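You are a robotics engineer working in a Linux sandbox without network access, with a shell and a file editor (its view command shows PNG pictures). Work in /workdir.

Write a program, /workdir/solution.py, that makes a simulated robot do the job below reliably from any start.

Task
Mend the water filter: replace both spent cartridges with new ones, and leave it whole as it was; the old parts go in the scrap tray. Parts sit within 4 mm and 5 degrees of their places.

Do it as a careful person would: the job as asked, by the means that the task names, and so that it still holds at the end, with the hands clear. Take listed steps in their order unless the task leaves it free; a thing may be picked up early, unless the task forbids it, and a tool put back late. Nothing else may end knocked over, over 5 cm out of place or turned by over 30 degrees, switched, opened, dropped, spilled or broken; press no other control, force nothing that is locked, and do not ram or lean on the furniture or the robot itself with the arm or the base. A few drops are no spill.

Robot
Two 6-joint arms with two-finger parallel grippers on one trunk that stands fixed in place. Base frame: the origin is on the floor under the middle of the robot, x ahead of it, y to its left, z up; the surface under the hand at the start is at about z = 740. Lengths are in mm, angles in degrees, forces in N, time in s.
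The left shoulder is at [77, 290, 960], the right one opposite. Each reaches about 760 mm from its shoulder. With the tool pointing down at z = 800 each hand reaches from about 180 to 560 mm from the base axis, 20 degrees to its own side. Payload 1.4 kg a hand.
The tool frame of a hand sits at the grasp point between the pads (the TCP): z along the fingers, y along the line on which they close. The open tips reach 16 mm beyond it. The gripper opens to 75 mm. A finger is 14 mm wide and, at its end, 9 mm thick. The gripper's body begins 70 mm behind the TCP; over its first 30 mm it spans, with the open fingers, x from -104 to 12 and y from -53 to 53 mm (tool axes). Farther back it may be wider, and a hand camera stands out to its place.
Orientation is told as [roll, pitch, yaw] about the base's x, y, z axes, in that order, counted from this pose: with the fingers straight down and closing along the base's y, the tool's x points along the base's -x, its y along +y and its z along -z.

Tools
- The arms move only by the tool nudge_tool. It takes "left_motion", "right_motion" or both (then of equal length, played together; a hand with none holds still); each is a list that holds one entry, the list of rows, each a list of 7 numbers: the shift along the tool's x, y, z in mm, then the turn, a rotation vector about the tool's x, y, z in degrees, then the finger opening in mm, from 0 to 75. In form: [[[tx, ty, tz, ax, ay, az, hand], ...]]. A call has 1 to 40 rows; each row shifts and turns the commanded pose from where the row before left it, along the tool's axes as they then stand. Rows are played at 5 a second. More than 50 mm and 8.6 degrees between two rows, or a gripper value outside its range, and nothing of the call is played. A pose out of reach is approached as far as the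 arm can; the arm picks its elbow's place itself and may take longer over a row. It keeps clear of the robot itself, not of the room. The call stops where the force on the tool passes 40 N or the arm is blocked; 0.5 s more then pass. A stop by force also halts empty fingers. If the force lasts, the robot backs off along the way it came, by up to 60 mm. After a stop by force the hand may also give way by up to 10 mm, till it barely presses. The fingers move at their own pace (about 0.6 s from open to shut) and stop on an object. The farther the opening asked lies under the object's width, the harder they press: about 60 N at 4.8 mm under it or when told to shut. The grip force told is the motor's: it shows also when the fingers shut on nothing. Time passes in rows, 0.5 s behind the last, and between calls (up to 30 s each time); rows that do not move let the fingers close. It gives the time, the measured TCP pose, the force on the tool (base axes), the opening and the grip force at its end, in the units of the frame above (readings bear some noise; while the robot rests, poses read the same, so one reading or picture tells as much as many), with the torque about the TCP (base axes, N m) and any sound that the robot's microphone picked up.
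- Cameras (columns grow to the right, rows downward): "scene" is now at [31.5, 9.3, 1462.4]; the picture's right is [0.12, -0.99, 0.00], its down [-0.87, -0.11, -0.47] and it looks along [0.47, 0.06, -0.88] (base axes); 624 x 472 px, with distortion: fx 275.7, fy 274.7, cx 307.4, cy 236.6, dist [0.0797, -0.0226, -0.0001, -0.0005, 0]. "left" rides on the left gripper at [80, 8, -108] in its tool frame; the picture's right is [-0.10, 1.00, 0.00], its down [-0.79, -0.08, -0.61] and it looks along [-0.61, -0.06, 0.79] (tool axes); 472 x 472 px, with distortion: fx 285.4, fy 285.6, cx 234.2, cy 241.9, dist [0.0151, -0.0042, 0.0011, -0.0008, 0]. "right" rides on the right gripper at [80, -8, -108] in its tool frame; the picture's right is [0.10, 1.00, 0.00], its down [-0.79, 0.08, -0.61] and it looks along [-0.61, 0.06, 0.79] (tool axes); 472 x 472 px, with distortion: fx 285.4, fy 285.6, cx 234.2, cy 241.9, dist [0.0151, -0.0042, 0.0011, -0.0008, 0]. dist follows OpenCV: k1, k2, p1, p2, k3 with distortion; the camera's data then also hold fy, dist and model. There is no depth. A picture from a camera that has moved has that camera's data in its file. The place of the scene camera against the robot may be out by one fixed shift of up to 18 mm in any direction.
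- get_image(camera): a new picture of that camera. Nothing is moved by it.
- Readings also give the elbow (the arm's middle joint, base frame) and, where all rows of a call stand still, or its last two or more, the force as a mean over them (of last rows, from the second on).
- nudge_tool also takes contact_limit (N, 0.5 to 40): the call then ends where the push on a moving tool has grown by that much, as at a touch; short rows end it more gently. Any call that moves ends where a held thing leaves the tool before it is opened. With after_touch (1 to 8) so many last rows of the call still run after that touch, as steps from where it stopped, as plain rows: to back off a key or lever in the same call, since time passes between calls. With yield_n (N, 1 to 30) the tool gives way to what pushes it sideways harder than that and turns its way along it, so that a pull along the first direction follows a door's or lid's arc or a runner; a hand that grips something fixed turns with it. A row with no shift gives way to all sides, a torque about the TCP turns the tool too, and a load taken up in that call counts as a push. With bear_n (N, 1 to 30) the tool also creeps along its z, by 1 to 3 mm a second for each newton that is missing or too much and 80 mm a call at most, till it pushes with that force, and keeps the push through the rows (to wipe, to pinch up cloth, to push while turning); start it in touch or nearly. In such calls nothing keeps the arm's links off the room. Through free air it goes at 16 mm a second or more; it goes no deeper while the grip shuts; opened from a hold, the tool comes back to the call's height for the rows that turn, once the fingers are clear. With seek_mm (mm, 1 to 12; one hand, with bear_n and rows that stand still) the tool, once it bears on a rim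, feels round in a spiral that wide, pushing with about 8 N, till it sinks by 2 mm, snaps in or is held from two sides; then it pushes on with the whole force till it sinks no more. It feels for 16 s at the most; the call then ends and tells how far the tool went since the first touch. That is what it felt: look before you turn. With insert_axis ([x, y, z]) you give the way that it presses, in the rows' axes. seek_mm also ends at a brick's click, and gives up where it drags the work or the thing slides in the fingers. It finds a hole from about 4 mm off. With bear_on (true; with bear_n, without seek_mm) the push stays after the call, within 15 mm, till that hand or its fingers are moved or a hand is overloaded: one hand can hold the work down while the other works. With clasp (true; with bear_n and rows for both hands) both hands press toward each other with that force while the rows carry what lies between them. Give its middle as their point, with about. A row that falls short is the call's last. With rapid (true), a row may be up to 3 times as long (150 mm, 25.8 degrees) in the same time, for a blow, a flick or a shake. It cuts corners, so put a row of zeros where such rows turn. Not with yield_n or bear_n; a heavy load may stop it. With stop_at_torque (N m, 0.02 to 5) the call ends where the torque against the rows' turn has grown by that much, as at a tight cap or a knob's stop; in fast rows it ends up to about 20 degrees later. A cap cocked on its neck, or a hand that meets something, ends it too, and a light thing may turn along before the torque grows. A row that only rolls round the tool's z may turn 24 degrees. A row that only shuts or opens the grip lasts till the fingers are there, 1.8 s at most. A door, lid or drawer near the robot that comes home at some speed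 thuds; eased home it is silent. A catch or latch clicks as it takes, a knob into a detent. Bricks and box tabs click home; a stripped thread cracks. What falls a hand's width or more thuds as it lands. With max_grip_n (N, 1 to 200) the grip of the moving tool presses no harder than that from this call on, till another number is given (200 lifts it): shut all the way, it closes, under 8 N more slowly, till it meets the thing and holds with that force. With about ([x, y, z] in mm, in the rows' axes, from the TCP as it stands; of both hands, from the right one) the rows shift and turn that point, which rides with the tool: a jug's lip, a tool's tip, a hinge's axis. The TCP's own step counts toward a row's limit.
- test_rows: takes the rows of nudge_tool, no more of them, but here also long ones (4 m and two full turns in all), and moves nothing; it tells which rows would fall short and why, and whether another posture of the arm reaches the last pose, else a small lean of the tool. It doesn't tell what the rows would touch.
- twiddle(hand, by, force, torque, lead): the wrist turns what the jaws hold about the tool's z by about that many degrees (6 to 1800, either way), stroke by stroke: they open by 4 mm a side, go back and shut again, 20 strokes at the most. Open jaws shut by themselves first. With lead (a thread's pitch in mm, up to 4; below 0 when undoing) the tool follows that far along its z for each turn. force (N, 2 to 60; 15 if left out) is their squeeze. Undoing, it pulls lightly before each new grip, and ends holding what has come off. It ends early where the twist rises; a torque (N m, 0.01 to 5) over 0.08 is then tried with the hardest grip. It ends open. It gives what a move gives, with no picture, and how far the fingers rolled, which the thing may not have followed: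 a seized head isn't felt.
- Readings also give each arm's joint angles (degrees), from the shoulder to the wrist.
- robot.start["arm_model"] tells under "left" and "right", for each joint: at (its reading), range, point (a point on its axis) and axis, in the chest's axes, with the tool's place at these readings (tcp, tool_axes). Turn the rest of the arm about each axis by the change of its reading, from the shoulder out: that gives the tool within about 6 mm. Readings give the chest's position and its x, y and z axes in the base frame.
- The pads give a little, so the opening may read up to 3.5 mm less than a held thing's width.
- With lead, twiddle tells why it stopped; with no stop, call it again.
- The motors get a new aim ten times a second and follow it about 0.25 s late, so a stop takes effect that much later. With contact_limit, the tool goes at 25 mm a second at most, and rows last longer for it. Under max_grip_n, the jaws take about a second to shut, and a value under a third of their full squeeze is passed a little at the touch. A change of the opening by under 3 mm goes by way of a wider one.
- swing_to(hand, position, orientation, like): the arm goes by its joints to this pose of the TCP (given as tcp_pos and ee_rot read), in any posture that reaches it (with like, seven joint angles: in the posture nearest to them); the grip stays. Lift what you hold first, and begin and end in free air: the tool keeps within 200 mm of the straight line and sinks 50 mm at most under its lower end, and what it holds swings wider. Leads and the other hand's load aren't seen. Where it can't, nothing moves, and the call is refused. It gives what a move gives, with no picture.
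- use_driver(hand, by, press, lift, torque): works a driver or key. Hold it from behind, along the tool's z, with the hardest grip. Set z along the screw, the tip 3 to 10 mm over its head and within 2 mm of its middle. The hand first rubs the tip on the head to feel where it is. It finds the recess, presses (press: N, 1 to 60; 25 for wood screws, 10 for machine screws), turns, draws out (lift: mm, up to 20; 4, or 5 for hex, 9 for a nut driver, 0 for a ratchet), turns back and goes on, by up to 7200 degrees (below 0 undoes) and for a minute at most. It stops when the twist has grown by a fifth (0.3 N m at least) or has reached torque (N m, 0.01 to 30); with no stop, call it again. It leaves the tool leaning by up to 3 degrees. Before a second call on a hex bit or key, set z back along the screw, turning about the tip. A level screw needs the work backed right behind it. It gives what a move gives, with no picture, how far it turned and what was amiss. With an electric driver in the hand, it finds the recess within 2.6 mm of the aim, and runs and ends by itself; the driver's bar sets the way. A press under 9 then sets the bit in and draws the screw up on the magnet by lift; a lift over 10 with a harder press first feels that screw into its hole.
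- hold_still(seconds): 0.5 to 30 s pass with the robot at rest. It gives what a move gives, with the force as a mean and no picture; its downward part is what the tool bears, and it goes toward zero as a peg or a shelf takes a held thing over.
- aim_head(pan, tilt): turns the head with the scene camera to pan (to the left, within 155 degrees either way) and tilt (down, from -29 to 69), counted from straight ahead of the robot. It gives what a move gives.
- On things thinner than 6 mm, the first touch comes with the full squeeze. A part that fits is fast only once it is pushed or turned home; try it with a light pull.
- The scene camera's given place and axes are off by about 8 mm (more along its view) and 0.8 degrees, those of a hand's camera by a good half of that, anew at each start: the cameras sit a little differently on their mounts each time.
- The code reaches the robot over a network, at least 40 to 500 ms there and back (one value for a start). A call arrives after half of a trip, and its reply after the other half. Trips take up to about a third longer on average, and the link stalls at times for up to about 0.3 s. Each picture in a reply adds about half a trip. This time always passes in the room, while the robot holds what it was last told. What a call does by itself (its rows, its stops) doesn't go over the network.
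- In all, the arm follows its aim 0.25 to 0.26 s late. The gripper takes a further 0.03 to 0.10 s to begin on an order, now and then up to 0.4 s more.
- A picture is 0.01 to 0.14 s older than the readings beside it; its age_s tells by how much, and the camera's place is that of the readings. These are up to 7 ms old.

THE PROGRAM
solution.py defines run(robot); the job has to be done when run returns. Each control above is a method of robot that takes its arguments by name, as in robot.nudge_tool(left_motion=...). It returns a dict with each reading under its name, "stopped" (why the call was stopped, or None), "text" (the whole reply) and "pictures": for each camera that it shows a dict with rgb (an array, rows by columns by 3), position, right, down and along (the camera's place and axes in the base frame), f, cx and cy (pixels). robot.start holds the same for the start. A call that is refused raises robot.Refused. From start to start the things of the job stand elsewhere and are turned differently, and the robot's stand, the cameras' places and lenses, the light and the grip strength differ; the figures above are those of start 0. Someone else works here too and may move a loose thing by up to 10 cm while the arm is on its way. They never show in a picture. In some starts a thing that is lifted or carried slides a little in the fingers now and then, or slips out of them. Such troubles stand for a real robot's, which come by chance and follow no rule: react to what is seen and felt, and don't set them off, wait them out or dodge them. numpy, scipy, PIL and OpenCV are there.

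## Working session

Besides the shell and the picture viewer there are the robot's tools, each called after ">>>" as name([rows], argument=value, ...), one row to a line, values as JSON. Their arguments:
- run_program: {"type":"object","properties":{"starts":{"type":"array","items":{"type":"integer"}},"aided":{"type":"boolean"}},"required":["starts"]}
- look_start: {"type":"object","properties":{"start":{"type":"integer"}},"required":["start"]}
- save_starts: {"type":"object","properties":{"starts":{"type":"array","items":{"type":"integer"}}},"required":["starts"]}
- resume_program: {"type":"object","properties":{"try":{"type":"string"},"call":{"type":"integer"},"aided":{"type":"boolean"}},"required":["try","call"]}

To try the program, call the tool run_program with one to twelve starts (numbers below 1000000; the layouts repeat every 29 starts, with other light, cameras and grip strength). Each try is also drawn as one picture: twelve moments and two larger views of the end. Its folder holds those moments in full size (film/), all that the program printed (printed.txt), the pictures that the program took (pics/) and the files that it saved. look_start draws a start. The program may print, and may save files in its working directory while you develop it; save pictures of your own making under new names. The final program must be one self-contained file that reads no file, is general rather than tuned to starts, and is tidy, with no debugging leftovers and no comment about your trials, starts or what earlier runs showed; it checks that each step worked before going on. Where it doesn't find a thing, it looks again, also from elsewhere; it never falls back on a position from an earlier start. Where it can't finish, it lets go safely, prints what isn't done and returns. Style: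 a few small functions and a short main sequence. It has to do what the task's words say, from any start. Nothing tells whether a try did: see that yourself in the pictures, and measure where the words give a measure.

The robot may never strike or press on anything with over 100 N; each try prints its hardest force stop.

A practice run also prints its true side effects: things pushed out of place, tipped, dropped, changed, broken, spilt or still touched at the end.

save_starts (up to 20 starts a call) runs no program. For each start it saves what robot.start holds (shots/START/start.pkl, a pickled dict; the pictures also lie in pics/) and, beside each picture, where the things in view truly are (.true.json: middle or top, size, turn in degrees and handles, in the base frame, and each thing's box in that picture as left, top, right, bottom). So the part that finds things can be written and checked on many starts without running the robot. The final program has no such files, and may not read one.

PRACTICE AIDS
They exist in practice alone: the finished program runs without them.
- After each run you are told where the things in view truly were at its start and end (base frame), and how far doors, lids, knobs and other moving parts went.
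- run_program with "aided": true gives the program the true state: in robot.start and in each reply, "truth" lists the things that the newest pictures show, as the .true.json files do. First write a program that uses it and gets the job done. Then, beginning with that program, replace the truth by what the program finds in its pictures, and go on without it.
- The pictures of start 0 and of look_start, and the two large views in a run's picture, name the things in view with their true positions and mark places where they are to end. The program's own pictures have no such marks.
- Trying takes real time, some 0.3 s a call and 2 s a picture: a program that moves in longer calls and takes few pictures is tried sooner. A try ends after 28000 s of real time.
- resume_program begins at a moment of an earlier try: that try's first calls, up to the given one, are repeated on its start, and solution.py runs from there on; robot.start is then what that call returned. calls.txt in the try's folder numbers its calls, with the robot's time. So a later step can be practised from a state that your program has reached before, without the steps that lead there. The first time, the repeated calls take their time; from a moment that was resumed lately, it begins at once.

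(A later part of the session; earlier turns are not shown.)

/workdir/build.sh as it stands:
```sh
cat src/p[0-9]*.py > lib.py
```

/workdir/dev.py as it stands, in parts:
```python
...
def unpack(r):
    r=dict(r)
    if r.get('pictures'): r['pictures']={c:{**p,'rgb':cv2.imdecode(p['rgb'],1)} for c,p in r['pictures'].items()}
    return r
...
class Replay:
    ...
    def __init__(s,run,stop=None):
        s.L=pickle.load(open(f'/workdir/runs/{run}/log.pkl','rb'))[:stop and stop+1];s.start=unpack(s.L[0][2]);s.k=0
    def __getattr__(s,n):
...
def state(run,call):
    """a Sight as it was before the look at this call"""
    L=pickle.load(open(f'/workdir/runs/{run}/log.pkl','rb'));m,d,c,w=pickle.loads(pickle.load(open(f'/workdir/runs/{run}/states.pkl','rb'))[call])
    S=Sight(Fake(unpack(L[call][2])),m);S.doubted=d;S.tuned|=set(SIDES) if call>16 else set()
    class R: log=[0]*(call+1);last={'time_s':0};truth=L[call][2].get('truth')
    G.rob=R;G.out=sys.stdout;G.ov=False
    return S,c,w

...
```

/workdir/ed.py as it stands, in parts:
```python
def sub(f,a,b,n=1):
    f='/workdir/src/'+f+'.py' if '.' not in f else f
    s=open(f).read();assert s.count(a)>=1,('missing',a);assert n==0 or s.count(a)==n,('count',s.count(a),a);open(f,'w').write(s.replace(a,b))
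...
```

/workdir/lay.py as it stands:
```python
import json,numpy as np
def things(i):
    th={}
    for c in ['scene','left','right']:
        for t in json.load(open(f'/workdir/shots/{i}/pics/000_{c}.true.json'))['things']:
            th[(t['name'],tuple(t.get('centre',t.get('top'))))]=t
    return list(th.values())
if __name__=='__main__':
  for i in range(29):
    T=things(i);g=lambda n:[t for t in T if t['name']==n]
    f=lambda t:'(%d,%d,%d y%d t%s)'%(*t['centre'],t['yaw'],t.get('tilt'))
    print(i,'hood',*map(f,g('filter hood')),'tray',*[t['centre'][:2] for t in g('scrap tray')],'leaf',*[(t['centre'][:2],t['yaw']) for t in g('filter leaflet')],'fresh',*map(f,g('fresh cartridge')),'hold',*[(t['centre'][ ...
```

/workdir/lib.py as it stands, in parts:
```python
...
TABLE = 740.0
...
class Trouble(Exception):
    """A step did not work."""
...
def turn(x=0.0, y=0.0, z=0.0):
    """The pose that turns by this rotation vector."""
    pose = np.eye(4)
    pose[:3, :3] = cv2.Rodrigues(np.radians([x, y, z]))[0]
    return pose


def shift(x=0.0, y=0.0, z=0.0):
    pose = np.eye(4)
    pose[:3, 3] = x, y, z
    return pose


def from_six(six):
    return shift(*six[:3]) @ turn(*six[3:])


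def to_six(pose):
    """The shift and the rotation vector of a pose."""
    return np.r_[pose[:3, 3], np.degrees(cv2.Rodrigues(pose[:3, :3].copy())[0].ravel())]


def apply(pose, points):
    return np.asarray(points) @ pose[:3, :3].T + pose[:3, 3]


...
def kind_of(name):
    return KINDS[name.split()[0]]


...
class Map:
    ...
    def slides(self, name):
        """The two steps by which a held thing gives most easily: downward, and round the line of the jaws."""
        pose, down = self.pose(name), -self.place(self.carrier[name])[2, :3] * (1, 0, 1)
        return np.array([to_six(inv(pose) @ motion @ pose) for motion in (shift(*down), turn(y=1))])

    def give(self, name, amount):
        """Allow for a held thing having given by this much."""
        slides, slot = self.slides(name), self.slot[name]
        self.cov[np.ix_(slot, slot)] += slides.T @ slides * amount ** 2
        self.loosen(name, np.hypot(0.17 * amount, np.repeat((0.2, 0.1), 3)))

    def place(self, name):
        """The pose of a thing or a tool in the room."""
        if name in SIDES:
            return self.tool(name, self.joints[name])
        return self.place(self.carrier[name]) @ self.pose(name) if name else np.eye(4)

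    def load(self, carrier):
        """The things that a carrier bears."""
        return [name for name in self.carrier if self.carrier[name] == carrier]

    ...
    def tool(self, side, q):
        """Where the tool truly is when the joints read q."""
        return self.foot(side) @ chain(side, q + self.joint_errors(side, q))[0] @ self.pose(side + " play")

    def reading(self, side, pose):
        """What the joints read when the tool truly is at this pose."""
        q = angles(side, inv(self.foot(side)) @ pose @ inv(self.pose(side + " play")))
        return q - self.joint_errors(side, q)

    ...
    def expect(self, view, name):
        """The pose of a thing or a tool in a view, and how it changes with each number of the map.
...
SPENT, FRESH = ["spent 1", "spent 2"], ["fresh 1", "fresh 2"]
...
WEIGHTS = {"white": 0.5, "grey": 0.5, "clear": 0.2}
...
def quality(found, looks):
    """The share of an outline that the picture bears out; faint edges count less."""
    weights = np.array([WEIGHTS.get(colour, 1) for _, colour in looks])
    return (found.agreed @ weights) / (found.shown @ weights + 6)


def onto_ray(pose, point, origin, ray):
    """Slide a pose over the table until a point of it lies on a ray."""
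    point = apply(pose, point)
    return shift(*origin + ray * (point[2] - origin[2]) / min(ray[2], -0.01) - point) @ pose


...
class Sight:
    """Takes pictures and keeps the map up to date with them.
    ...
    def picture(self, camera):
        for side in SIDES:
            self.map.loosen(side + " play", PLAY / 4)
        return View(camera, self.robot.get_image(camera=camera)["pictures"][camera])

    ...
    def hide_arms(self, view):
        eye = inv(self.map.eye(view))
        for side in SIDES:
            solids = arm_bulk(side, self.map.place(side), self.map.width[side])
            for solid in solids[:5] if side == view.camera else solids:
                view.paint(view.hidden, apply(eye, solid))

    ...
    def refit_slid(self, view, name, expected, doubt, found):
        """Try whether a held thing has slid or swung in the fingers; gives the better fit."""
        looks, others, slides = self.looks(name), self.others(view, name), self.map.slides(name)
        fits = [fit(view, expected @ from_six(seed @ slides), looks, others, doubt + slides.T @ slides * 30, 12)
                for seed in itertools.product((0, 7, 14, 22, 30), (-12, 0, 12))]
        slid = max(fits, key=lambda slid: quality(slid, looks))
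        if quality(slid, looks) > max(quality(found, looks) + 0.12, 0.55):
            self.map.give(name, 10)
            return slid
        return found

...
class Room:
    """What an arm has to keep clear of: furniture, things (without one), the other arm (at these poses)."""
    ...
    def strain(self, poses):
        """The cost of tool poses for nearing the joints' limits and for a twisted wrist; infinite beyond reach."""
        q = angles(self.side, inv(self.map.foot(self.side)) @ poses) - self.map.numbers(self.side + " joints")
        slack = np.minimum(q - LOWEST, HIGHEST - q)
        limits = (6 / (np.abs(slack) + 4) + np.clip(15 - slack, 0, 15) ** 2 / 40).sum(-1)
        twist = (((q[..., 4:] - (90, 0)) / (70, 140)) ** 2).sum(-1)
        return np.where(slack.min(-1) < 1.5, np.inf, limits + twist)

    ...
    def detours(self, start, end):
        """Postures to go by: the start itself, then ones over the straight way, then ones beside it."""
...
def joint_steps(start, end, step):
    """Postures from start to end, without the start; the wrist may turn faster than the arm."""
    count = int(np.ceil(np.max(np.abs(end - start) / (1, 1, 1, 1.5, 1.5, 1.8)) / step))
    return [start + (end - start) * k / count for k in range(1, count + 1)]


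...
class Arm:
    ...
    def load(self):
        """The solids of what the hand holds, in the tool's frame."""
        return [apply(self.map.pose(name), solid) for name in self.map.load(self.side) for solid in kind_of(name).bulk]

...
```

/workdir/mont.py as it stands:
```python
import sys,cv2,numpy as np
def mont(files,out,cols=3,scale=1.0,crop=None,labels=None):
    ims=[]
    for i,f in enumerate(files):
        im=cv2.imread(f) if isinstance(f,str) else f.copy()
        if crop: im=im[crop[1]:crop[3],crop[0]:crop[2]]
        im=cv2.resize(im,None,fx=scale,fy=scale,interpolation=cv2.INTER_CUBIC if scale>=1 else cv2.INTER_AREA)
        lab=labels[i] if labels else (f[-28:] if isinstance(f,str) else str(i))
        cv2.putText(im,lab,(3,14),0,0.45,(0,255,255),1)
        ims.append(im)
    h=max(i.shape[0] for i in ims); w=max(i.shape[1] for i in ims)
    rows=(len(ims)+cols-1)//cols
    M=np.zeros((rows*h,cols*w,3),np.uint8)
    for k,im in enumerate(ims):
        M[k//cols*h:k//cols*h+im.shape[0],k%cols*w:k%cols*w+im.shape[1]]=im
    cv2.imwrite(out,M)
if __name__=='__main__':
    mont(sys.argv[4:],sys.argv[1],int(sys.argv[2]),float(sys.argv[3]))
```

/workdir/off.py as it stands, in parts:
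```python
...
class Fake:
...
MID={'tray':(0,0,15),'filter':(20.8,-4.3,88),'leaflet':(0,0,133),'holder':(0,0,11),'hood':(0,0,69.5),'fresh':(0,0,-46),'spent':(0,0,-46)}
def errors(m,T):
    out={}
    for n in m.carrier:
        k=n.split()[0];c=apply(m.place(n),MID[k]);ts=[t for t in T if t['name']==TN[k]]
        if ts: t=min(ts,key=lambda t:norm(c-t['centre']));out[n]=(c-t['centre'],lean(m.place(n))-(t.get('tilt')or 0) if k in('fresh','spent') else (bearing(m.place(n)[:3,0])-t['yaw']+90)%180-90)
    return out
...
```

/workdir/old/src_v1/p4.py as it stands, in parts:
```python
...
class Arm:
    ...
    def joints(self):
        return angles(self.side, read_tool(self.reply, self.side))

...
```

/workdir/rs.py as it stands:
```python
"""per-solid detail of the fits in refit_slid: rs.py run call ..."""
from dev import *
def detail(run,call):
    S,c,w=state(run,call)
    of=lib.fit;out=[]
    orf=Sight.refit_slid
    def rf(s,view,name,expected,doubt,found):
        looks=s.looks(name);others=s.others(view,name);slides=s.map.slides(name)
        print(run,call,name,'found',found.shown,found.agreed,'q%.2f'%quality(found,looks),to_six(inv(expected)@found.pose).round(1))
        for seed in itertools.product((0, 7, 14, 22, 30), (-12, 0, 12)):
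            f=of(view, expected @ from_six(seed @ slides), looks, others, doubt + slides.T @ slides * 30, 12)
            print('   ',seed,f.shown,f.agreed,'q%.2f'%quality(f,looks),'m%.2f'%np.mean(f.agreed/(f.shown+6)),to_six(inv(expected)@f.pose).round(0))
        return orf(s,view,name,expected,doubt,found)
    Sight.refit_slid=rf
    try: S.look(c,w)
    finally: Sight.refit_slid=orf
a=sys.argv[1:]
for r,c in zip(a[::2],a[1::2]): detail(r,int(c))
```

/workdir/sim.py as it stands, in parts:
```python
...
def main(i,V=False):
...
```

```bash
cd /workdir && cat > rs2.py <<'E'
"""collect the candidate fits of refit_slid at all own-camera looks of aided runs"""
from dev import *
import glob
def one(run):
    L=pickle.load(open(f'runs/{run}/log.pkl','rb'));ST=pickle.load(open(f'runs/{run}/states.pkl','rb'));out=[]
    for k in ST:
        if k>=len(L) or 'truth' not in L[k][2]: continue
        m,d,c,w=pickle.loads(ST[k]);T=L[k][2]['truth']
        if c not in SIDES or not m.load(c): continue
        name=m.load(c)[0];S=Sight(Fake(unpack(L[k][2])),m);view=S.picture(c);S.hide_arms(view)
        looks,others=S.looks(name),S.others(view,name);m.give(name,.7)
        expected,slopes=m.expect(view,name)
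        doubt=slopes@m.cov@slopes.T*4+np.diag(kind_of(name).stances[0][2])**2/400
        reach=min(3+np.sqrt(np.trace(doubt[:3,:3]))*view.focal[0]/norm(expected[:3,3])/2,16)
        found=fit(view,expected,looks,others,doubt,reach);slides=m.slides(name)
        E=errors(m,T)
        if 'filter' not in E or name not in E: continue
        kk=name.split()[0];true=apply(m.place(name),MID[kk])-E[name][0]+E['filter'][0]*(1,1,0)
        def rec(f): return (f.shown,f.agreed,apply(m.eye(view)@f.pose,MID[kk])-true,to_six(inv(expected)@f.pose))
        cands=[]
        if quality(found,looks)<0.8:
            cands=[rec(fit(view,expected@from_six(seed@slides),looks,others,doubt+slides.T@slides*30,12)) for seed in itertools.product((0,7,14,22,30),(-12,0,12))]
        out.append((run,k,name,rec(found),cands))
    return out
i=int(sys.argv[1]);R=[]
for f in sorted(glob.glob('runs/02[13-6]*/states.pkl')+glob.glob('runs/03[238]*/states.pkl'))[i::2]:
    try: R+=one(f.split('/')[1])
    except Exception as e: print(f,repr(e))
pickle.dump(R,open(f'/tmp/rs_{i}.pkl','wb'));print(len(R))
E
export OMP_NUM_THREADS=1; time (python3 rs2.py 0 & python3 rs2.py 1; wait)
```

```text
1058
1091
real	3m24.808s
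user	5m8.096s
sys	0m18.891s
```

```bash
cd /workdir && cat > rs3.py <<'E'
from off import *
R=pickle.load(open('/tmp/rs_0.pkl','rb'))+pickle.load(open('/tmp/rs_1.pkl','rb'))
def q(c,name):
    w=np.array([WEIGHTS.get(col,1) for _,col in kind_of(name).looks]);return c[1]@w/(c[0]@w+6)
def mean(c,name): return np.mean(c[1]/(c[0]+6))
def plain(c,name): return c[1].sum()/(c[0].sum()+6)
def both(c,name): return min(q(c,name),plain(c,name))
def avg(c,name): return (q(c,name)+plain(c,name))/2
def ev(rate,margin,floor,show=False):
    st={}
    for run,k,name,f,C in R:
        pick=f;acc=False
        if C:
            b=max(C,key=lambda c:rate(c,name))
            if rate(b,name)>max(rate(f,name)+margin,floor): pick=b;acc=True
        e0,e1=norm(f[2]),norm(pick[2]);key=name[:1];s=st.setdefault(key,np.zeros(5,int))
        good=acc and e1<e0-3;bad=acc and e1>e0+3;missed=not acc and C and e0>9 and min(norm(c[2]) for c in C)<5
        s+=[1,acc,good,bad,bool(missed)]
        if show and (bad or missed): print('  ','BAD' if bad else 'miss',run,k,name,'e %.0f->%.0f'%(e0,e1),f[0],f[1],'|',b[0],b[1],b[3].round(0),'e%.0f'%norm(b[2]))
    print(rate.__name__,margin,floor,st)
ev(q,.12,.55,True)
for r in (mean,plain,both,avg):
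    for m,f in((.12,.55),(.12,.5),(.08,.5),(.12,.45)): ev(r,m,f)
ev(plain,.12,.5,True)
E
python3 rs3.py | cut -c1-190
```

```text
   BAD 038_start145 241 hood e 2->16 [79 72] [34. 55.] | [57 58] [45.  4.] [ 28.  -0.   2.  -0. -10.  -0.] e16
   BAD 038_start145 249 hood e 20->31 [59 54] [47.  2.] | [49 11] [45.  0.] [25.  0.  0.  0. -8. -0.] e31
   miss 038_start145 254 hood e 19->19 [59 60] [47.  6.] | [60  9] [47.  0.] [10. -0. -4. -0. -4. -0.] e27
   BAD 038_start145 264 hood e 12->22 [56 63] [43.  1.] | [47 11] [41.  0.] [21. -0. -0. -0. -9. -0.] e22
   BAD 038_start145 282 hood e 4->14 [29 22] [20. 11.] | [39 20] [37.  2.] [ 25.   1.  -3.   0. -10.  -2.] e14
   BAD 038_start167 247 hood e 7->11 [97 40] [ 0. 33.] | [109  51] [107.   4.] [  0. -18.  -6.  -8.  -0.   0.] e11
   BAD 021_start51 30 hood e 7->11 [99 39] [ 4. 30.] | [114  42] [111.   6.] [  0. -23.  -6. -10.  -0.   0.] e11
   BAD 033_start135 35 hood e 1->15 [50 71] [24. 25.] | [38 26] [36.  2.] [27. -0. -0. -0. -9. -0.] e15
   miss 033_start135 63 spent 1 e 13->13 [67 79] [32. 50.] | [69 88] [46. 59.] [-2. -0. -9.  0. -1. -0.] e3
q 0.12 0.55 {'h': array([784,  35,  10,   7,   1]), 's': array([570,  14,   7,   0,   1]), 'f': array([795,  21,   9,   0,   0])}
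mean 0.12 0.55 {'h': array([784,  33,  14,   0,   3]), 's': array([570,  14,   6,   0,   1]), 'f': array([795,  18,   9,   0,   0])}
mean 0.12 0.5 {'h': array([784,  33,  14,   0,   3]), 's': array([570,  14,   6,   0,   1]), 'f': array([795,  19,   9,   0,   0])}
mean 0.08 0.5 {'h': array([784,  33,  14,   0,   3]), 's': array([570,  18,   7,   0,   0]), 'f': array([795,  20,   9,   0,   0])}
mean 0.12 0.45 {'h': array([784,  33,  14,   0,   3]), 's': array([570,  14,   6,   0,   1]), 'f': array([795,  19,   9,   0,   0])}
plain 0.12 0.55 {'h': array([784,  36,  14,   4,   0]), 's': array([570,  14,   7,   0,   1]), 'f': array([795,  20,   9,   1,   0])}
plain 0.12 0.5 {'h': array([784,  37,  14,   5,   0]), 's': array([570,  14,   7,   0,   1]), 'f': array([795,  20,   9,   1,   0])}
plain 0.08 0.5 {'h': array([784,  38,  15,   5,   0]), 's': array([570,  19,   8,   0,   0]), 'f': array([795,  29,   9,   2,   0])}
plain 0.12 0.45 {'h': array([784,  37,  14,   5,   0]), 's': array([570,  14,   7,   0,   1]), 'f': array([795,  20,   9,   1,   0])}
both 0.12 0.55 {'h': array([784,  36,  13,   5,   0]), 's': array([570,  14,   7,   0,   1]), 'f': array([795,  20,   9,   0,   0])}
both 0.12 0.5 {'h': array([784,  37,  13,   6,   0]), 's': array([570,  14,   7,   0,   1]), 'f': array([795,  20,   9,   0,   0])}
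both 0.08 0.5 {'h': array([784,  37,  13,   6,   0]), 's': array([570,  19,   8,   0,   0]), 'f': array([795,  27,   9,   1,   0])}
both 0.12 0.45 {'h': array([784,  37,  13,   6,   0]), 's': array([570,  14,   7,   0,   1]), 'f': array([795,  20,   9,   0,   0])}
avg 0.12 0.55 {'h': array([784,  38,  13,   6,   0]), 's': array([570,  14,   7,   0,   1]), 'f': array([795,  20,   9,   0,   0])}
avg 0.12 0.5 {'h': array([784,  38,  13,   6,   0]), 's': array([570,  14,   7,   0,   1]), 'f': array([795,  20,   9,   0,   0])}
avg 0.08 0.5 {'h': array([784,  38,  13,   6,   0]), 's': array([570,  19,   8,   0,   0]), 'f': array([795,  29,   9,   2,   0])}
avg 0.12 0.45 {'h': array([784,  38,  13,   6,   0]), 's': array([570,  14,   7,   0,   1]), 'f': array([795,  20,   9,   0,   0])}
   BAD 032_start126 225 hood e 1->9 [111  88] [22. 27.] | [114  44] [110.   6.] [ -0. -16.  -3.  -6.  -0.  -0.] e9
   BAD 038_start145 249 hood e 20->31 [59 54] [47.  2.] | [49 11] [45.  0.] [25.  0.  0.  0. -8. -0.] e31
   BAD 038_start145 254 hood e 19->27 [59 60] [47.  6.] | [60  9] [47.  0.] [10. -0. -4. -0. -4. -0.] e27
   BAD 038_start145 264 hood e 12->22 [56 63] [43.  1.] | [47 11] [41.  0.] [21. -0. -0. -0. -9. -0.] e22
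   BAD 038_start165 180 fresh 2 e 2->6 [ 4 81] [ 4. 45.] | [ 0 56] [ 0. 41.] [-10.  -0.   1.  -0. -10.  -0.] e6
   BAD 033_start135 35 hood e 1->15 [50 71] [24. 25.] | [38 26] [36.  2.] [27. -0. -0. -0. -9. -0.] e15
   miss 033_start135 63 spent 1 e 13->13 [67 79] [32. 50.] | [69 88] [46. 59.] [-2. -0. -9.  0. -1. -0.] e3
plain 0.12 0.5 {'h': array([784,  37,  14,   5,   0]), 's': array([570,  14,   7,   0,   1]), 'f': array([795,  20,   9,   1,   0])}
```

```bash
cd /workdir && cat >> rs3.py <<'E'
print();ev(mean,.08,.5,True);ev(mean,.05,.5,True)
print('large errors that remain')
for run,k,name,f,C in R:
    pick=f
    if C:
        b=max(C,key=lambda c:mean(c,name))
        if mean(b,name)>max(mean(f,name)+.08,.5): pick=b
    if norm(pick[2])>9: print(run,k,name,pick[0],pick[1],pick[2].round(0),pick[3].round(0),'q%.2f'%q(pick,name),len(C))
E
python3 rs3.py | sed -n '/^$/,$p' | cut -c1-170
```

```text
   miss 038_start145 249 hood e 20->20 [59 54] [47.  2.] | [77 74] [34. 39.] [-31.   1.   4.   1.  12.   0.] e2
   miss 038_start145 254 hood e 19->19 [59 60] [47.  6.] | [73 65] [31. 28.] [-18.  -1.  -6.   0.   8.   1.] e14
   miss 038_start145 264 hood e 12->12 [56 63] [43.  1.] | [53 72] [43.  7.] [-22.  -1.   5.  -0.   9.  -0.] e6
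mean 0.08 0.5 {'h': array([784,  33,  14,   0,   3]), 's': array([570,  18,   7,   0,   0]), 'f': array([795,  20,   9,   0,   0])}
   miss 038_start145 249 hood e 20->20 [59 54] [47.  2.] | [77 74] [34. 39.] [-31.   1.   4.   1.  12.   0.] e2
   miss 038_start145 254 hood e 19->19 [59 60] [47.  6.] | [73 65] [31. 28.] [-18.  -1.  -6.   0.   8.   1.] e14
   miss 038_start145 264 hood e 12->12 [56 63] [43.  1.] | [53 72] [43.  7.] [-22.  -1.   5.  -0.   9.  -0.] e6
mean 0.05 0.5 {'h': array([784,  33,  14,   0,   3]), 's': array([570,  23,   7,   0,   0]), 'f': array([795,  25,   9,   0,   0])}
large errors that remain
021_start37 39 hood [67 36] [63. 35.] [ 8.  4. -4.] [ 0.  0. -0.  0. -0.  0.] q0.87 0
021_start52 33 hood [86 31] [84. 29.] [-9. -3.  1.] [ 0.  4. -7.  2. -0.  0.] q0.91 15
021_start52 41 hood [86 31] [84. 29.] [-9. -3.  2.] [ 0.  0. -0.  0. -0.  0.] q0.91 0
024_start71 215 hood [97 86] [97. 83.] [ 6. -9. -0.] [ 0.  0. -1. -0. -0. -1.] q0.95 0
025_start45 102 spent 2 [31 96] [ 0. 49.] [  3. -23.  19.] [-3.  0. -2.  0.  4. -0.] q0.37 15
025_start45 112 spent 2 [31 99] [ 0. 55.] [  3. -28.  14.] [-3. -2.  1. -0.  8. -0.] q0.40 15
025_start90 31 hood [108  79] [107.  76.] [9. 1. 0.] [-0. -1. -7. -0.  0.  0.] q0.94 15
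025_start90 36 hood [108  81] [108.  78.] [9. 0. 1.] [-0. -0. -0. -0. -0.  0.] q0.95 0
025_start92 30 hood [ 89 111] [89. 76.] [14. -0. -2.] [-0.  0. -0. -0. -0. -0.] q0.89 0
025_start92 34 hood [ 89 111] [89. 80.] [13. -1. -2.] [-0.  0.  0. -0.  0.  0.] q0.90 0
025_start92 90 spent 2 [30 94] [ 0. 47.] [  4. -18.  19.] [-4. -0. -1.  0.  2. -0.] q0.36 15
025_start92 98 spent 2 [30 98] [ 0. 56.] [  3. -24.  13.] [-3. -2.  0.  0. 11. -0.] q0.42 15
025_start92 222 hood [ 94 104] [94. 81.] [11. -6.  0.] [ 0.  1. -3.  0.  0. -0.] q0.91 0
032_start124 34 hood [98 40] [92. 38.] [11.  3. -1.] [-0.  0. -0.  0.  0. -0.] q0.89 0
032_start124 42 hood [98 40] [93. 39.] [10.  3. -1.] [-0. -0. -0.  0.  0. -0.] q0.90 0
032_start124 230 hood [96 41] [91. 34.] [10. -1. -0.] [ 1. -0.  0.  0. -0. -1.] q0.89 0
032_start126 31 hood [ 94 103] [94. 70.] [ 9.  2. -0.] [ 0.  2.  0.  1. -0. -1.] q0.90 0
032_start126 218 hood [97 95] [97. 71.] [ 8. -4.  0.] [-1. -1. -0. -0. -0. -0.] q0.91 0
038_start145 249 hood [59 54] [47.  2.] [ -3. -20.   0.] [ 5.  1.  1.  0. -1. -1.] q0.63 15
038_start145 254 hood [59 60] [47.  6.] [ -2. -19.   3.] [-6. -1. -1. -0.  3.  1.] q0.63 15
038_start145 264 hood [56 63] [43.  1.] [ -3. -11.   2.] [ 0. -1.  1. -0. -0. -0.] q0.58 15
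038_start145 290 hood [30 20] [24.  8.] [-13.   2.  -4.] [-6. -3.  2. -1.  3. -1.] q0.64 15
038_start145 294 hood [30 19] [23.  6.] [-11.   4.  -4.] [-1. -1.  0. -0.  0. -0.] q0.61 15
038_start145 321 hood [51 74] [13. 44.] [-13.   3.  -0.] [-3. -2.  4. -1.  1. -0.] q0.30 15
038_start145 325 hood [53 73] [17. 22.] [ -2. -11.  -1.] [-1. -1.  4. -0.  0.  1.] q0.29 15
023_start61 30 hood [94 96] [94. 50.] [9. 4. 0.] [-0.  0.  0. -0. -0. -0.] q0.87 0
023_start63 51 hood [ 89 121] [ 89. 118.] [11. -1. -2.] [-0. -0.  0. -0.  0.  0.] q0.94 0
023_start63 53 hood [ 89 121] [ 89. 118.] [11. -0. -2.] [ 0.  0. -0. -0.  0.  0.] q0.94 0
023_start63 230 hood [ 90 118] [ 90. 115.] [ 8. -8.  1.] [ 1.  0.  0.  0.  0. -0.] q0.94 0
024_start76 249 hood [91 94] [91. 82.] [ 7. -6. -0.] [ 1. -1.  2. -0. -0. -0.] q0.93 0
026_start95 42 hood [89 45] [86. 43.] [ 7.  5. -4.] [-0.  0. -0.  0. -0. -0.] q0.91 0
032_start119 31 hood [97 69] [97. 67.] [11.  3.  0.] [-0.  1. -0.  0.  0.  1.] q0.95 0
032_start119 38 hood [97 69] [97. 69.] [11.  2.  0.] [-0.  0.  0.  0.  0.  0.] q0.95 0
032_start119 230 hood [96 70] [96. 69.] [ 7. -6. -0.] [-0.  1.  0.  0.  0. -0.] q0.95 0
032_start121 30 hood [ 92 106] [92. 83.] [11. -1. -2.] [-0.  0. -0. -0.  0.  0.] q0.91 0
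032_start121 33 hood [ 92 106] [92. 86.] [10. -1. -2.] [-0.  0. -0.  0.  0.  0.] q0.92 0
032_start121 227 hood [95 99] [95. 86.] [ 9. -7.  1.] [ 0. -1.  0. -0. -0. -0.] q0.93 0
038_start148 30 hood [101  82] [101.  78.] [12.  3.  0.] [ 0. -0. -0. -0. -0. -0.] q0.94 0
038_start148 34 hood [101  82] [101.  78.] [12.  3. -0.] [ 0. -0. -0. -0. -0. -0.] q0.94 0
038_start150 38 hood [ 93 102] [93. 87.] [11. -0. -1.] [-0.  0.  0.  0.  0.  0.] q0.92 0
038_start150 43 hood [ 93 102] [93. 91.] [11.  0. -1.] [-0. -0. -0. -0.  0.  0.] q0.93 0
038_start150 207 hood [96 89] [96. 85.] [10. -5.  0.] [-0. -2. -1. -0.  0. -0.] q0.94 0
038_start163 31 hood [103  80] [103.  65.] [ 8.  5. -2.] [-0.  0. -0.  0.  0. -0.] q0.93 0
038_start163 35 hood [103  80] [103.  70.] [ 7.  5. -2.] [-0.  0. -0.  0.  0.  0.] q0.94 0
038_start168 41 hood [53 44] [51. 43.] [-10.  -3.   1.] [-0.  0.  0.  0.  0.  0.] q0.88 0
038_start168 233 hood [51 45] [50. 42.] [-6. -9. -0.] [ 0.  1.  1.  0. -0. -0.] q0.88 0
```

```bash
cd /workdir && python3 rs.py 025_start45 102 2>&1 | cut -c1-150; python3 -c "
import cv2,numpy as np
a=[cv2.imread('runs/%s/ov/%03d.jpg'%k) for k in (('025_start45',102),('025_start92',90),('038_start146',66))]
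cv2.imwrite('v/a.png',np.hstack(a))"
```

```text
025_start45 102 spent 2 found [31 96] [ 0. 49.] q0.37 [-3.2  0.1 -2.1  0.2  3.9 -0. ]
    (0, -12) [30 94] [ 0. 48.] q0.37 m0.24 [-4.  0.  0.  0.  3.  0.]
    (0, 0) [30 96] [ 0. 49.] q0.37 m0.24 [-2.  0. -1.  0.  5.  0.]
    (0, 12) [ 31 100] [ 0. 53.] q0.39 m0.25 [ 0.  0. -3.  0.  7.  0.]
    (7, -12) [31 96] [ 0. 49.] q0.37 m0.24 [-4.  0. -2.  0.  4. -0.]
    (7, 0) [31 98] [ 0. 50.] q0.37 m0.24 [-1.  0. -2.  0.  6.  0.]
    (7, 12) [ 30 100] [ 0. 54.] q0.40 m0.25 [ 2.  0. -4.  0.  9.  0.]
    (14, -12) [30 99] [ 0. 52.] q0.39 m0.25 [-3.  0. -4.  0.  4. -0.]
    (14, 0) [30 98] [ 0. 52.] q0.39 m0.25 [-0.  0. -4.  0.  6. -0.]
    (14, 12) [ 31 101] [ 0. 52.] q0.38 m0.24 [ 4.  0. -6.  0. 10. -0.]
    (22, -12) [ 34 106] [ 0. 25.] q0.17 m0.11 [ 11.  -2. -13.  -1.  -2.   0.]
    (22, 0) [ 30 100] [ 0. 55.] q0.40 m0.26 [ 0.  0. -5.  0.  7. -0.]
    (22, 12) [ 30 100] [ 0. 47.] q0.35 m0.22 [ 7.  0. -5.  0. 12. -0.]
    (30, -12) [ 40 105] [ 1. 26.] q0.18 m0.13 [ 13.  -2. -16.  -1.  -4.  -0.]
    (30, 0) [ 31 102] [ 0. 55.] q0.40 m0.25 [ 2.  0. -7.  0.  8. -0.]
    (30, 12) [ 71 107] [ 0. 37.] q0.20 m0.16 [ 19.  -2. -13.   2.  21.  -0.]
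102    0  =look right sp1(2,-0,1|1) try(2,-0,-0|0) let ERR spent1(2,-4,0|-1) tray(3,-4,-0|-0) leaflet(5,-2,0|1)
```

View /workdir/v/a.png

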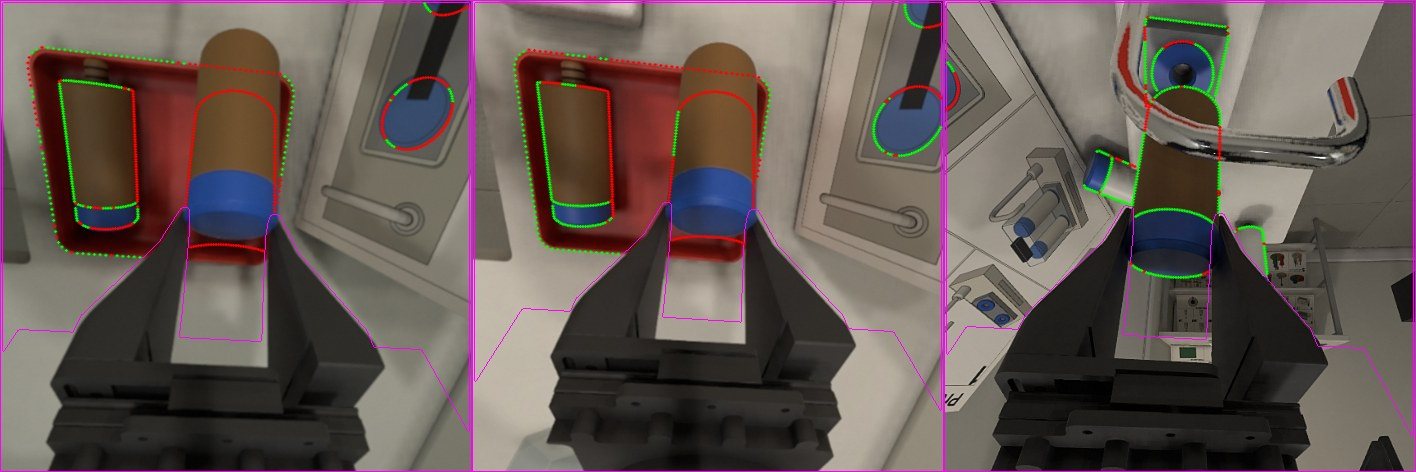

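```bash
cd /workdir && cat ed.py && python3 - <<'E'
from ed import *
sub('p5','''        slid = max(fits, key=lambda slid: quality(slid, looks))
        if quality(slid, looks) > max(quality(found, looks) + 0.12, 0.55):
''','''        slid = max(fits, key=even_quality)
        if even_quality(slid) > max(even_quality(found) + 0.08, 0.5):
''')
sub('p5','''def onto_ray(''','''def even_quality(found):
    """The share of an outline that the picture bears out, with each solid counting the same."""
    return np.mean(found.agreed / (found.shown + 6))


def onto_ray(''')
E
sh build.sh; cat sim.py sim.sh carry.py
```

```text
def sub(f,a,b,n=1):
    f='/workdir/src/'+f+'.py' if '.' not in f else f
    s=open(f).read();assert s.count(a)>=1,('missing',a);assert n==0 or s.count(a)==n,('count',s.count(a),a);open(f,'w').write(s.replace(a,b))
def cut(f,a,b,new):
    f='/workdir/src/'+f+'.py' if '.' not in f else f
    s=open(f).read();i=s.index(a);j=s.index(b,i+1) if b else len(s);open(f,'w').write(s[:i]+new+s[j:])
"""kinematic test of the planner on true layouts"""
from off import *
import os
def true_poses(i):
    T=lay.things(i);g=lambda n:[t for t in T if t['name']==n];P={}
    h=g('filter hood')[0];P['filter']=shift(*h['centre'][:2],740)@turn(z=h['yaw'])
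    t=g('scrap tray');P['tray']=shift(*t[0]['centre'][:2],740)@turn(z=t[0]['yaw'])
    old=pickle.load(open(f'v/poses{i}.pkl','rb')) if os.path.exists(f'v/poses{i}.pkl') else {}
    fix=P['filter']@inv(old['filter']) if old else None
    for n,k in(('leaflet','filter leaflet'),('holder','cartridge holder')):
        t=g(k)
        if t: P[n]=shift(*t[0]['centre'][:2],740)@turn(z=t[0]['yaw'])
        elif n in old: P[n]=fix@old[n]
        elif n=='leaflet': P[n]=shift(h['centre'][0]+215,h['centre'][1],740)@turn(z=-90)
    for k,t in enumerate(g('fresh cartridge')):
        p=shift(*t['centre'])@shift(z=46)
        if t['tilt']>5:
            o=min((old[n] for n in FRESH),key=lambda o:norm(apply(o,(0,0,-46))-t['centre']));p=o.copy();p[:3,3]+=t['centre']-apply(o,(0,0,-46))
        P[FRESH[k]]=p
    return P
class SimRobot:
    class Refused(Exception): pass
    def __init__(s,start): s.start=start
class SimSight(Sight):
    def check_camera(s,side): return True
    def look(s,camera,wanted=(),stray=0):
        if camera!="scene" and len(s.job.eyes)==2 and camera==s.job.eyes[1] and not s.job.notes[-1].startswith("eye") and s.map.load(s.job.eyes[0]): p=s.map.place(camera);s.job.notes.append("eye t%.0f h%.0f"%(180-lean(p),bearing(p[:3,2])))
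        m=s.map;s.job.looks+=1;s.tuned|=set(SIDES)
        if not m.carrier:
            for n,p in s.P.items(): m.set(n,np.zeros(6),p)
            for n,p in MOUNTED.items(): m.set(n,np.zeros(6),m.place('filter')@p,'filter')
            f=s.P['filter'][:3,3];t=s.P['tray'][:3,3]
            s.bare=(GRID[:,0]>f[0]-120)&(GRID[:,0]<f[0]+300)&(GRID[:,1]<f[1]+380)&(GRID[:,1]>t[1]-350)
        return list(m.carrier)
class SimArm(Arm):
    def follow(s,goals,fine=1):
        s.job.rows+=len(goals)+3;s.job.calls+=1
        for q in goals:
            if np.minimum(q-LOWEST,HIGHEST-q).min()<-3: print('   OUT OF RANGE',s.side,q);break
        s.map.joints[s.side]=goals[-1];return np.zeros(6)
    def anchor(s): pass
    def push(s,f,p): s.heard='snap';s.move(shift(z=-8*(f>4.5))@s.pose())
    def jaws(s,o):
        s.opening=o;s.job.rows+=4
        s.map.width[s.side]=o if o else s.job.nextw
def patch(job,V):
    og=job.grasp
    def grasp(arm,name,grip,spin):
        job.nextw=grip.width;p=job.map.place(name)@spin@grip.pose
        job.notes.append('%s:%s%s t%.0f h%.0f'%(name[:2],arm.side[0],'LOW' if grip.pose[2,3]<-30 and name!='hood' else 'w%d'%grip.width if name=='hood' else '',180-lean(p),bearing(p[:3,2])))
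        og(arm,name,grip,spin)
    job.grasp=grasp
    orl=job.release
    def release(arm):
        p=arm.pose();job.notes.append('->(%.0f,%.0f) t%.0f h%.0f l%.0f|'%(*p[:2,3],180-lean(p),bearing(p[:3,2]),lean(job.map.place(arm.held()))))
        n=arm.held();P=job.map.place(n)
        if n=='hood' : P[2,3]=770 if P[2,3]>750 else 740
        elif n in FRESH: P[2,3]-=2
        else: P[2,3]+=4
        job.map.set(n,np.zeros(6),P,arm.side)
        orl(arm)
    job.release=release
_route=Room.route
def route(s,goal,opening,load):
    t=time.time()
    try: r=_route(s,goal,opening,load)
    except Trouble:
        p=s.map.place(s.side);print('   route fail',s.side,p[:3,3],'gap %.1f'%s.gap(p,opening,load),s.map.joints[s.side],'->',goal[:3,3],'gap %.1f'%s.gap(goal,opening,load),s.map.reading(s.side,goal));raise
    if VERB: print('   route',s.side,len(r),'%.1fs'%(time.time()-t),goal[:3,3],s.map.reading(s.side,goal))
    return r
Room.route=route
VERB='-v' in sys.argv
def persist(job,step,*names):
    try: step(job,*names)
    except Trouble as t: print('   FAIL',step.__name__,names,t);return str(t)
lib.persist=persist
def main(i,V=False):
    st=pickle.load(open(f'shots/{i}/start.pkl','rb'));lib.Sight,lib.Arm=SimSight,SimArm
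    J=lib.Job;holder=[]
    def make(robot):
        job=J(robot);job.sight.P=true_poses(i);job.sight.job=job;job.rows=job.calls=job.looks=0;job.notes=[]
        for a in job.arms.values(): a.job=job
        patch(job,V);holder.append(job);return job
    lib.Job=make;t=time.time()
    lib.print=lambda *a:0
    try: lib.run(SimRobot(st))
    finally: lib.Job=J
    job=holder[0];print(i,'%.0fs rows %d looks %d'%(time.time()-t,job.rows,job.looks),' '.join(job.notes),flush=True)
    return job
if __name__=='__main__':
    for i in [int(a) for a in sys.argv[1:] if a!='-v']: main(i)
export OMP_NUM_THREADS=1; python3 sim.py 8 22 23 26 9 13 0 1 2 3 4 5 6 7 10 > /tmp/a 2>&1 & python3 sim.py 11 12 14 15 16 17 18 19 20 21 24 25 27 28 > /tmp/b 2>&1; wait; cat /tmp/a /tmp/b | sed -E 's/ eye t[0-9]+ h-?[0-9]+/ E/g; s/ h-?[0-9]+//g; s/ l[0-9]+\|/|/g; s/\([-0-9,]+\)//g; s/rows //; s/looks [0-9]+ //; s/ -> t/>/g; s/ t/ /g' | cut -c1-250
"""cartridge slides in the fingers, and how high / far back the carries go"""
from off import *
import glob
ev=[];N=0;ways={'spent':[],'fresh':[],'hood':[]}
for d in sorted(sum([glob.glob('runs/%s*'%a) for a in sys.argv[1:]],[])):
    try: L=pickle.load(open(d+'/log.pkl','rb'))
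    except Exception: continue
    tr=[t for n,k,r in L for t in r.get('truth') or [] if t['name']=='scrap tray']
    if not tr: continue
    tx=tr[0]['centre'][0]
    for s in SIDES:
        cur=None;prev=None
        for k,(n,kw,r) in enumerate(L):
            if n!='nudge_tool' or s+'_motion' not in kw or 'truth' not in r: continue
            T=read_tool(r,s);rows=np.array(kw[s+'_motion'][0]);shut=rows[-1,6]==0
            ts=[t for t in r['truth'] if 'cartridge' in t['name'] and 'holder' not in t['name'] or 'hood' in t['name']]
            t=min(ts,key=lambda t:norm(T[:3,3]-t['centre'])+(0 if ('hood' in t['name'])==(abs(r[s+'_width']-43)>5) else 99)) if ts else None
            if cur is not None and shut:
                P=prev.copy()
                for row in rows: P=P@from_six(row[:6]);cur['z']=max(cur['z'],P[2,3]-cur['z0']);cur['x']=min(cur['x'],P[0,3]-tx)
            if shut and r[s+'_width']>8 and t:
                rel=apply(inv(T),t['centre'])
                if cur is None: cur=dict(name='hood' if 'hood' in t['name'] else t['name'][:5],rel=rel,s=[],z0=T[2,3],z=0,x=999,k=k,h=T[2,3]-t['centre'][2])
                elif norm(rel-cur['rel'])>6 and norm(rel)<110: cur['s'].append('%d:%.0f'%(k-cur['k'],norm(rel-cur['rel'])));cur['rel']=rel
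            elif cur is not None:
                ways[cur['name']].append((cur['z'],cur['x']))
                if cur['name']!='hood':
                    N+=1
                    if cur['s'] or shut: ev.append('%s %s h%.0f %s %s'%(d[5:].replace('_start',':'),cur['name'],cur['h'],','.join(cur['s']),'OUT+%d'%(k-cur['k']) if shut else ''))
                cur=None
            prev=T
print(N,'carries');print(' | '.join(ev))
for k,v in ways.items(): v=np.array(v);print(k,len(v),'rise',np.percentile(v[:,0],[10,50,75,90,100]).round(),'x-trayx',np.percentile(v[:,1],[0,10,25,50,90]).round())
```

```bash
cd /workdir && cat > rt0.py <<'E'
"""collect all loaded route problems of the kinematic sim"""
import sim
from sim import *
P=[];old=Room.route
def route(s,goal,opening,load):
    if load: P.append(pickle.dumps((cur,s.map,s.side,goal,opening,load)))
    return old(s,goal,opening,load)
Room.route=route
k=int(sys.argv[1]);import io,contextlib
for cur in range(k,29,2):
    with contextlib.redirect_stdout(io.StringIO()): main(cur)
pickle.dump(P,open(f'v/routes{k}.pkl','wb'));print(len(P))
E
export OMP_NUM_THREADS=1; time (python3 rt0.py 0 & python3 rt0.py 1; wait)
python3 - <<'E'
import sys;sys.path.insert(0,'/workdir')
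import lay
for i in range(29):
    T=lay.things(i);g=lambda n:[t for t in T if t['name']==n]
    print(i,[ (n[:4],[int(v) for v in t['centre'][:2]]) for n in ('filter hood','scrap tray','cartridge holder','filter leaflet') for t in g(n)])
E
```

```text
87
93
0 [('filt', [393, -18]), ('scra', [385, -240]), ('cart', [438, 179]), ('filt', [602, -39])]
1 [('filt', [497, 45]), ('scra', [485, -190]), ('cart', [525, 250])]
2 [('filt', [379, 2]), ('scra', [385, -240]), ('cart', [401, 203]), ('filt', [613, -16])]
3 [('filt', [439, -43]), ('scra', [485, -290])]
4 [('filt', [521, 58]), ('scra', [485, -190]), ('cart', [520, 250]), ('filt', [710, 47])]
5 [('filt', [337, -119]), ('scra', [385, -340]), ('cart', [405, 79]), ('filt', [604, -172])]
6 [('filt', [470, -20]), ('scra', [435, -240]), ('cart', [470, 200]), ('filt', [669, -89])]
7 [('filt', [415, 31]), ('scra', [435, -190]), ('cart', [470, 250]), ('filt', [663, 32])]
8 [('filt', [450, 106]), ('scra', [485, -140]), ('cart', [520, 300]), ('filt', [697, 47])]
9 [('filt', [450, -14]), ('scra', [435, -240]), ('cart', [470, 200]), ('filt', [649, 31])]
10 [('filt', [388, 4]), ('scra', [385, -240]), ('cart', [420, 200]), ('filt', [601, -17])]
11 [('filt', [483, -55]), ('scra', [435, -290]), ('filt', [655, -170])]
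12 [('filt', [463, 41]), ('scra', [485, -190]), ('cart', [520, 250])]
13 [('filt', [436, -28]), ('scra', [435, -290]), ('cart', [470, 150]), ('filt', [668, -86])]
14 [('filt', [338, -120]), ('scra', [385, -340]), ('cart', [420, 100]), ('filt', [614, -115])]
15 [('filt', [388, -103]), ('scra', [435, -340]), ('cart', [470, 100]), ('filt', [666, -100])]
16 [('filt', [418, 16]), ('scra', [435, -240]), ('cart', [470, 200]), ('filt', [651, -75])]
17 [('filt', [476, -90]), ('scra', [485, -340]), ('cart', [520, 100]), ('filt', [714, -98])]
18 [('filt', [385, -27]), ('scra', [335, -240]), ('cart', [308, 179]), ('filt', [567, -64])]
19 [('filt', [448, 10]), ('scra', [435, -240]), ('cart', [470, 200]), ('filt', [664, -15])]
20 [('filt', [356, -38]), ('scra', [335, -290]), ('cart', [334, 153]), ('filt', [551, -56])]
21 [('filt', [433, 8]), ('scra', [435, -240]), ('cart', [495, 204]), ('filt', [669, -29])]
22 [('filt', [509, 84]), ('scra', [485, -140]), ('cart', [520, 300])]
23 [('filt', [440, 86]), ('scra', [485, -140]), ('cart', [520, 300])]
24 [('filt', [397, -2]), ('scra', [435, -240]), ('cart', [470, 200]), ('filt', [663, -34])]
25 [('filt', [353, 28]), ('scra', [385, -190]), ('cart', [420, 250]), ('filt', [613, 72])]
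26 [('filt', [400, 89]), ('scra', [385, -140]), ('cart', [420, 300]), ('filt', [606, 96])]
27 [('filt', [346, 32]), ('scra', [335, -190]), ('cart', [370, 250]), ('filt', [564, 66])]
28 [('filt', [407, -49]), ('scra', [435, -290]), ('cart', [470, 150]), ('filt', [653, -69])]
real	7m5.891s
user	11m2.516s
sys	0m16.070s
```

```bash
cd /workdir && cat > rt1.py <<'E'
"""rate loaded routes"""
from off import *
P=[pickle.loads(p) for k in (0,1) for p in pickle.load(open(f'v/routes{k}.pkl','rb'))]
def rate(show=None,part=slice(None)):
    out={}
    for n,(i,m,side,goal,opening,load) in list(enumerate(P))[part]:
        name=m.load(side)[0];t=time.time();lib.CHANCE=np.random.default_rng(0)
        try: Q=Room(m,side).route(goal,opening,load)
        except Trouble: print('fail',n,i,name);continue
        t=time.time()-t;pts=[apply(m.tool(side,q),np.vstack(load)) for q in [m.joints[side]]+Q]
        x=np.array([p[:,0].mean() for p in pts])-m.place('tray')[0,3];z=np.array([p[:,2].min() for p in pts])-TABLE
        key=name[:5]+('M' if goal[2,3]>985 and name in FRESH else 'H' if name in FRESH and m.place(side)[2,3]>975 else '')
        out.setdefault(key,[]).append((x.min(),min(x[0],x[-1]),(x<-90).sum(),z.max(),len(Q),t))
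        if show==key: print(n,i,side,'x %d..%d..%d z %d n %d out %d %.1fs'%(x[0],x.min(),x[-1],z.max(),len(Q),(x<-90).sum(),t))
    for k,v in out.items():
        v=np.array(v);print(k,len(v),'xmin',np.percentile(v[:,0],[0,10,25,50]).round(),'ends',np.percentile(v[:,1],[0,10,50]).round(),'steps out %.1f of %.1f'%(v[:,2].mean(),v[:,4].mean()),'zmax',np.percentile(v[:,3],[50,90,100]).round(),'t %.1f %.1f'%(v[:,5].mean(),v[:,5].max()))
if __name__=='__main__': rate(*sys.argv[1:])
E
OMP_NUM_THREADS=1 python3 rt1.py
```

```text
hood 58 xmin [-159.  -66.  -55.  -22.] ends [-48. -46.  -2.] steps out 0.2 of 21.9 zmax [225. 231. 277.] t 1.2 8.2
spent 58 xmin [-201. -185. -157. -118.] ends [-56. -50. -47.] steps out 7.1 of 22.8 zmax [216. 230. 256.] t 1.3 4.6
fresh 52 xmin [-143.  -86.  -68.  -48.] ends [-103.  -72.  -48.] steps out 0.5 of 10.7 zmax [ 85. 136. 198.] t 0.2 1.3
freshM 6 xmin [-65. -65. -60. -32.] ends [-65. -65. -32.] steps out 0.0 of 12.0 zmax [268. 275. 276.] t 0.3 0.5
freshH 6 xmin [-73. -69. -60. -41.] ends [-65. -65. -33.] steps out 0.0 of 14.3 zmax [268. 275. 276.] t 0.3 0.8
```

```bash
cd /workdir && cat > rt2.py <<'E'
from rt1 import *
import rt1
def make(parts,ups,backs,pitches,w=20,slack=40,pc=60):
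    def hazard(s,pose,load):
        points=apply(pose,np.vstack(load));short=s.map.place('tray')[0,3]-points[:,0].mean()
        return (points[:,2].min()-TABLE)/100+max(short-slack,0)/w
    def safe(s,start,end,opening,load):
        a,b=s.map.tool(s.side,start),s.map.tool(s.side,end);out=[]
        for part,up,back,pitch in itertools.product(parts,ups,backs,pitches):
            p=s.map.tool(s.side,start+(end-start)*part)
            p=shift(-back,0,up)@p@turn(y=pitch)
            if s.strain(p)<np.inf and s.gap(p,opening,load)>15: out.append((hazard(s,p,load)+abs(pitch)/pc,s.map.reading(s.side,p)))
        return [q for _,q in sorted(out,key=lambda o:o[0])]
    def route(self, goal, opening, load):
        ends = [self.map.joints[self.side], self.map.reading(self.side, goal)]
        poses = [self.map.tool(self.side, q) for q in ends]
        tight = [(pose[:3, 3], min(self.gap(pose, opening, load), 35)) for pose in poses]
        def free(start, end, share):
            steps = joint_steps(start, end, 2.0)
            for q in steps[::-4] + steps[-3::-4] + steps[-2::-2]:
                pose = self.map.tool(self.side, q)
                need = min([35] + [room + 0.25 * max(norm(pose[:3, 3] - point) - 15, 0) for point, room in tight])
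                if self.gap(pose, opening, load) < min(need * share, need - 2):
                    return False
            return True
        def vias():
            g=self.detours(*ends);yield next(g)
            if load: yield from safe(self,*ends,opening,load)
            yield from g
        for share in (0.75, 0.5, 0.3):
            branches = [[ends[0]]], [[ends[1]]]
            for via in vias():
                paths = [next((path + [via] for path in known if free(path[-1], via, share)), None)
                         for known in branches]
                if all(paths):
                    stops = paths[0] + paths[1][-2::-1]
                    return [q for leg in zip(stops, stops[1:]) for q in joint_steps(*leg, 4.5)] or ends[1:]
                for path, known in zip(paths, branches):
                    known += [path] if path else []
        raise Trouble(f"the {self.side} arm finds no free way")
    Room.route=route
if __name__=='__main__':
    rt1.P[:]=[p for p in rt1.P if p[1].load(p[2])[0] in SPENT]
    make(*eval(sys.argv[1]));print(sys.argv[1]);rate(*sys.argv[2:])
E
export OMP_NUM_THREADS=1; python3 rt2.py "((0,.5,1),(0,60,100,140),(0,40,80),(0,-30))" > /tmp/a & python3 rt2.py "((0,.5,1),(0,60,100,140),(0,40,80),(0,30))" > /tmp/b; wait; cat /tmp/a /tmp/b
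```

```text
((0,.5,1),(0,60,100,140),(0,40,80),(0,-30))
spent 58 xmin [-169. -109.  -79.  -54.] ends [-56. -50. -47.] steps out 0.7 of 25.1 zmax [220. 234. 234.] t 5.5 19.6
((0,.5,1),(0,60,100,140),(0,40,80),(0,30))
spent 58 xmin [-183. -146. -123. -104.] ends [-56. -50. -47.] steps out 4.7 of 22.8 zmax [215. 225. 245.] t 6.0 15.1
```

```bash
cd /workdir && cat > rt3.py <<'E'
from rt1 import *
import rt1
def make(LIST,parts=(0.5,0,1)):
    def detours(self, start, end):
        yield start
        offsets = [(part, (-back, 0, up), pitch) for up, back, pitch in LIST for part in parts]
        offsets += [(np.clip(lib.CHANCE.uniform(-0.5, 1.4), 0, 1), lib.CHANCE.uniform((-0.8, -0.7, 0), (0.3, 0.7, 1)) * size, 0)
                    for size in range(60, 260, 4)]
        for part, offset, pitch in offsets:
            pose = shift(*offset) @ self.map.tool(self.side, start + (end - start) * part) @ turn(y=-pitch)
            yield np.clip(self.map.reading(self.side, pose), LOWEST + 2, HIGHEST - 2)
    Room.detours=detours
if __name__=='__main__':
    rt1.P[:]=[p for p in rt1.P if p[1].load(p[2])[0] in SPENT]
    old=[(25,90,0),(60,70,0),(120,50,0),(160,130,0)]
    for a in sys.argv[1:]:
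        make(*eval(a));print(a);rate()
E
export OMP_NUM_THREADS=1; python3 rt3.py "([(50,15,0),(100,0,30),(140,0,30),(140,40,30)]+old,)" "([(50,15,0),(90,0,45),(130,0,45),(130,40,30)]+old,)" > /tmp/a & python3 rt3.py "([(50,15,0),(130,0,30),(130,40,30)]+old,(0,.33,.67,1))" "([(50,15,0),(130,0,0),(130,0,35),(170,30,35)]+old,)"  > /tmp/b; wait; cat /tmp/a /tmp/b
```

```text
([(50,15,0),(100,0,30),(140,0,30),(140,40,30)]+old,)
spent 58 xmin [-169. -109.  -65.  -50.] ends [-56. -50. -47.] steps out 0.8 of 26.9 zmax [234. 234. 245.] t 1.0 2.6
([(50,15,0),(90,0,45),(130,0,45),(130,40,30)]+old,)
spent 58 xmin [-189. -168. -113.  -67.] ends [-56. -50. -47.] steps out 3.7 of 28.8 zmax [224. 237. 288.] t 1.4 7.5
([(50,15,0),(130,0,30),(130,40,30)]+old,(0,.33,.67,1))
spent 58 xmin [-171. -147. -111.  -80.] ends [-56. -50. -47.] steps out 3.2 of 26.6 zmax [224. 245. 247.] t 1.6 4.6
([(50,15,0),(130,0,0),(130,0,35),(170,30,35)]+old,)
spent 58 xmin [-73. -65. -51. -49.] ends [-56. -50. -47.] steps out 0.0 of 29.5 zmax [227. 230. 236.] t 0.9 4.9
```

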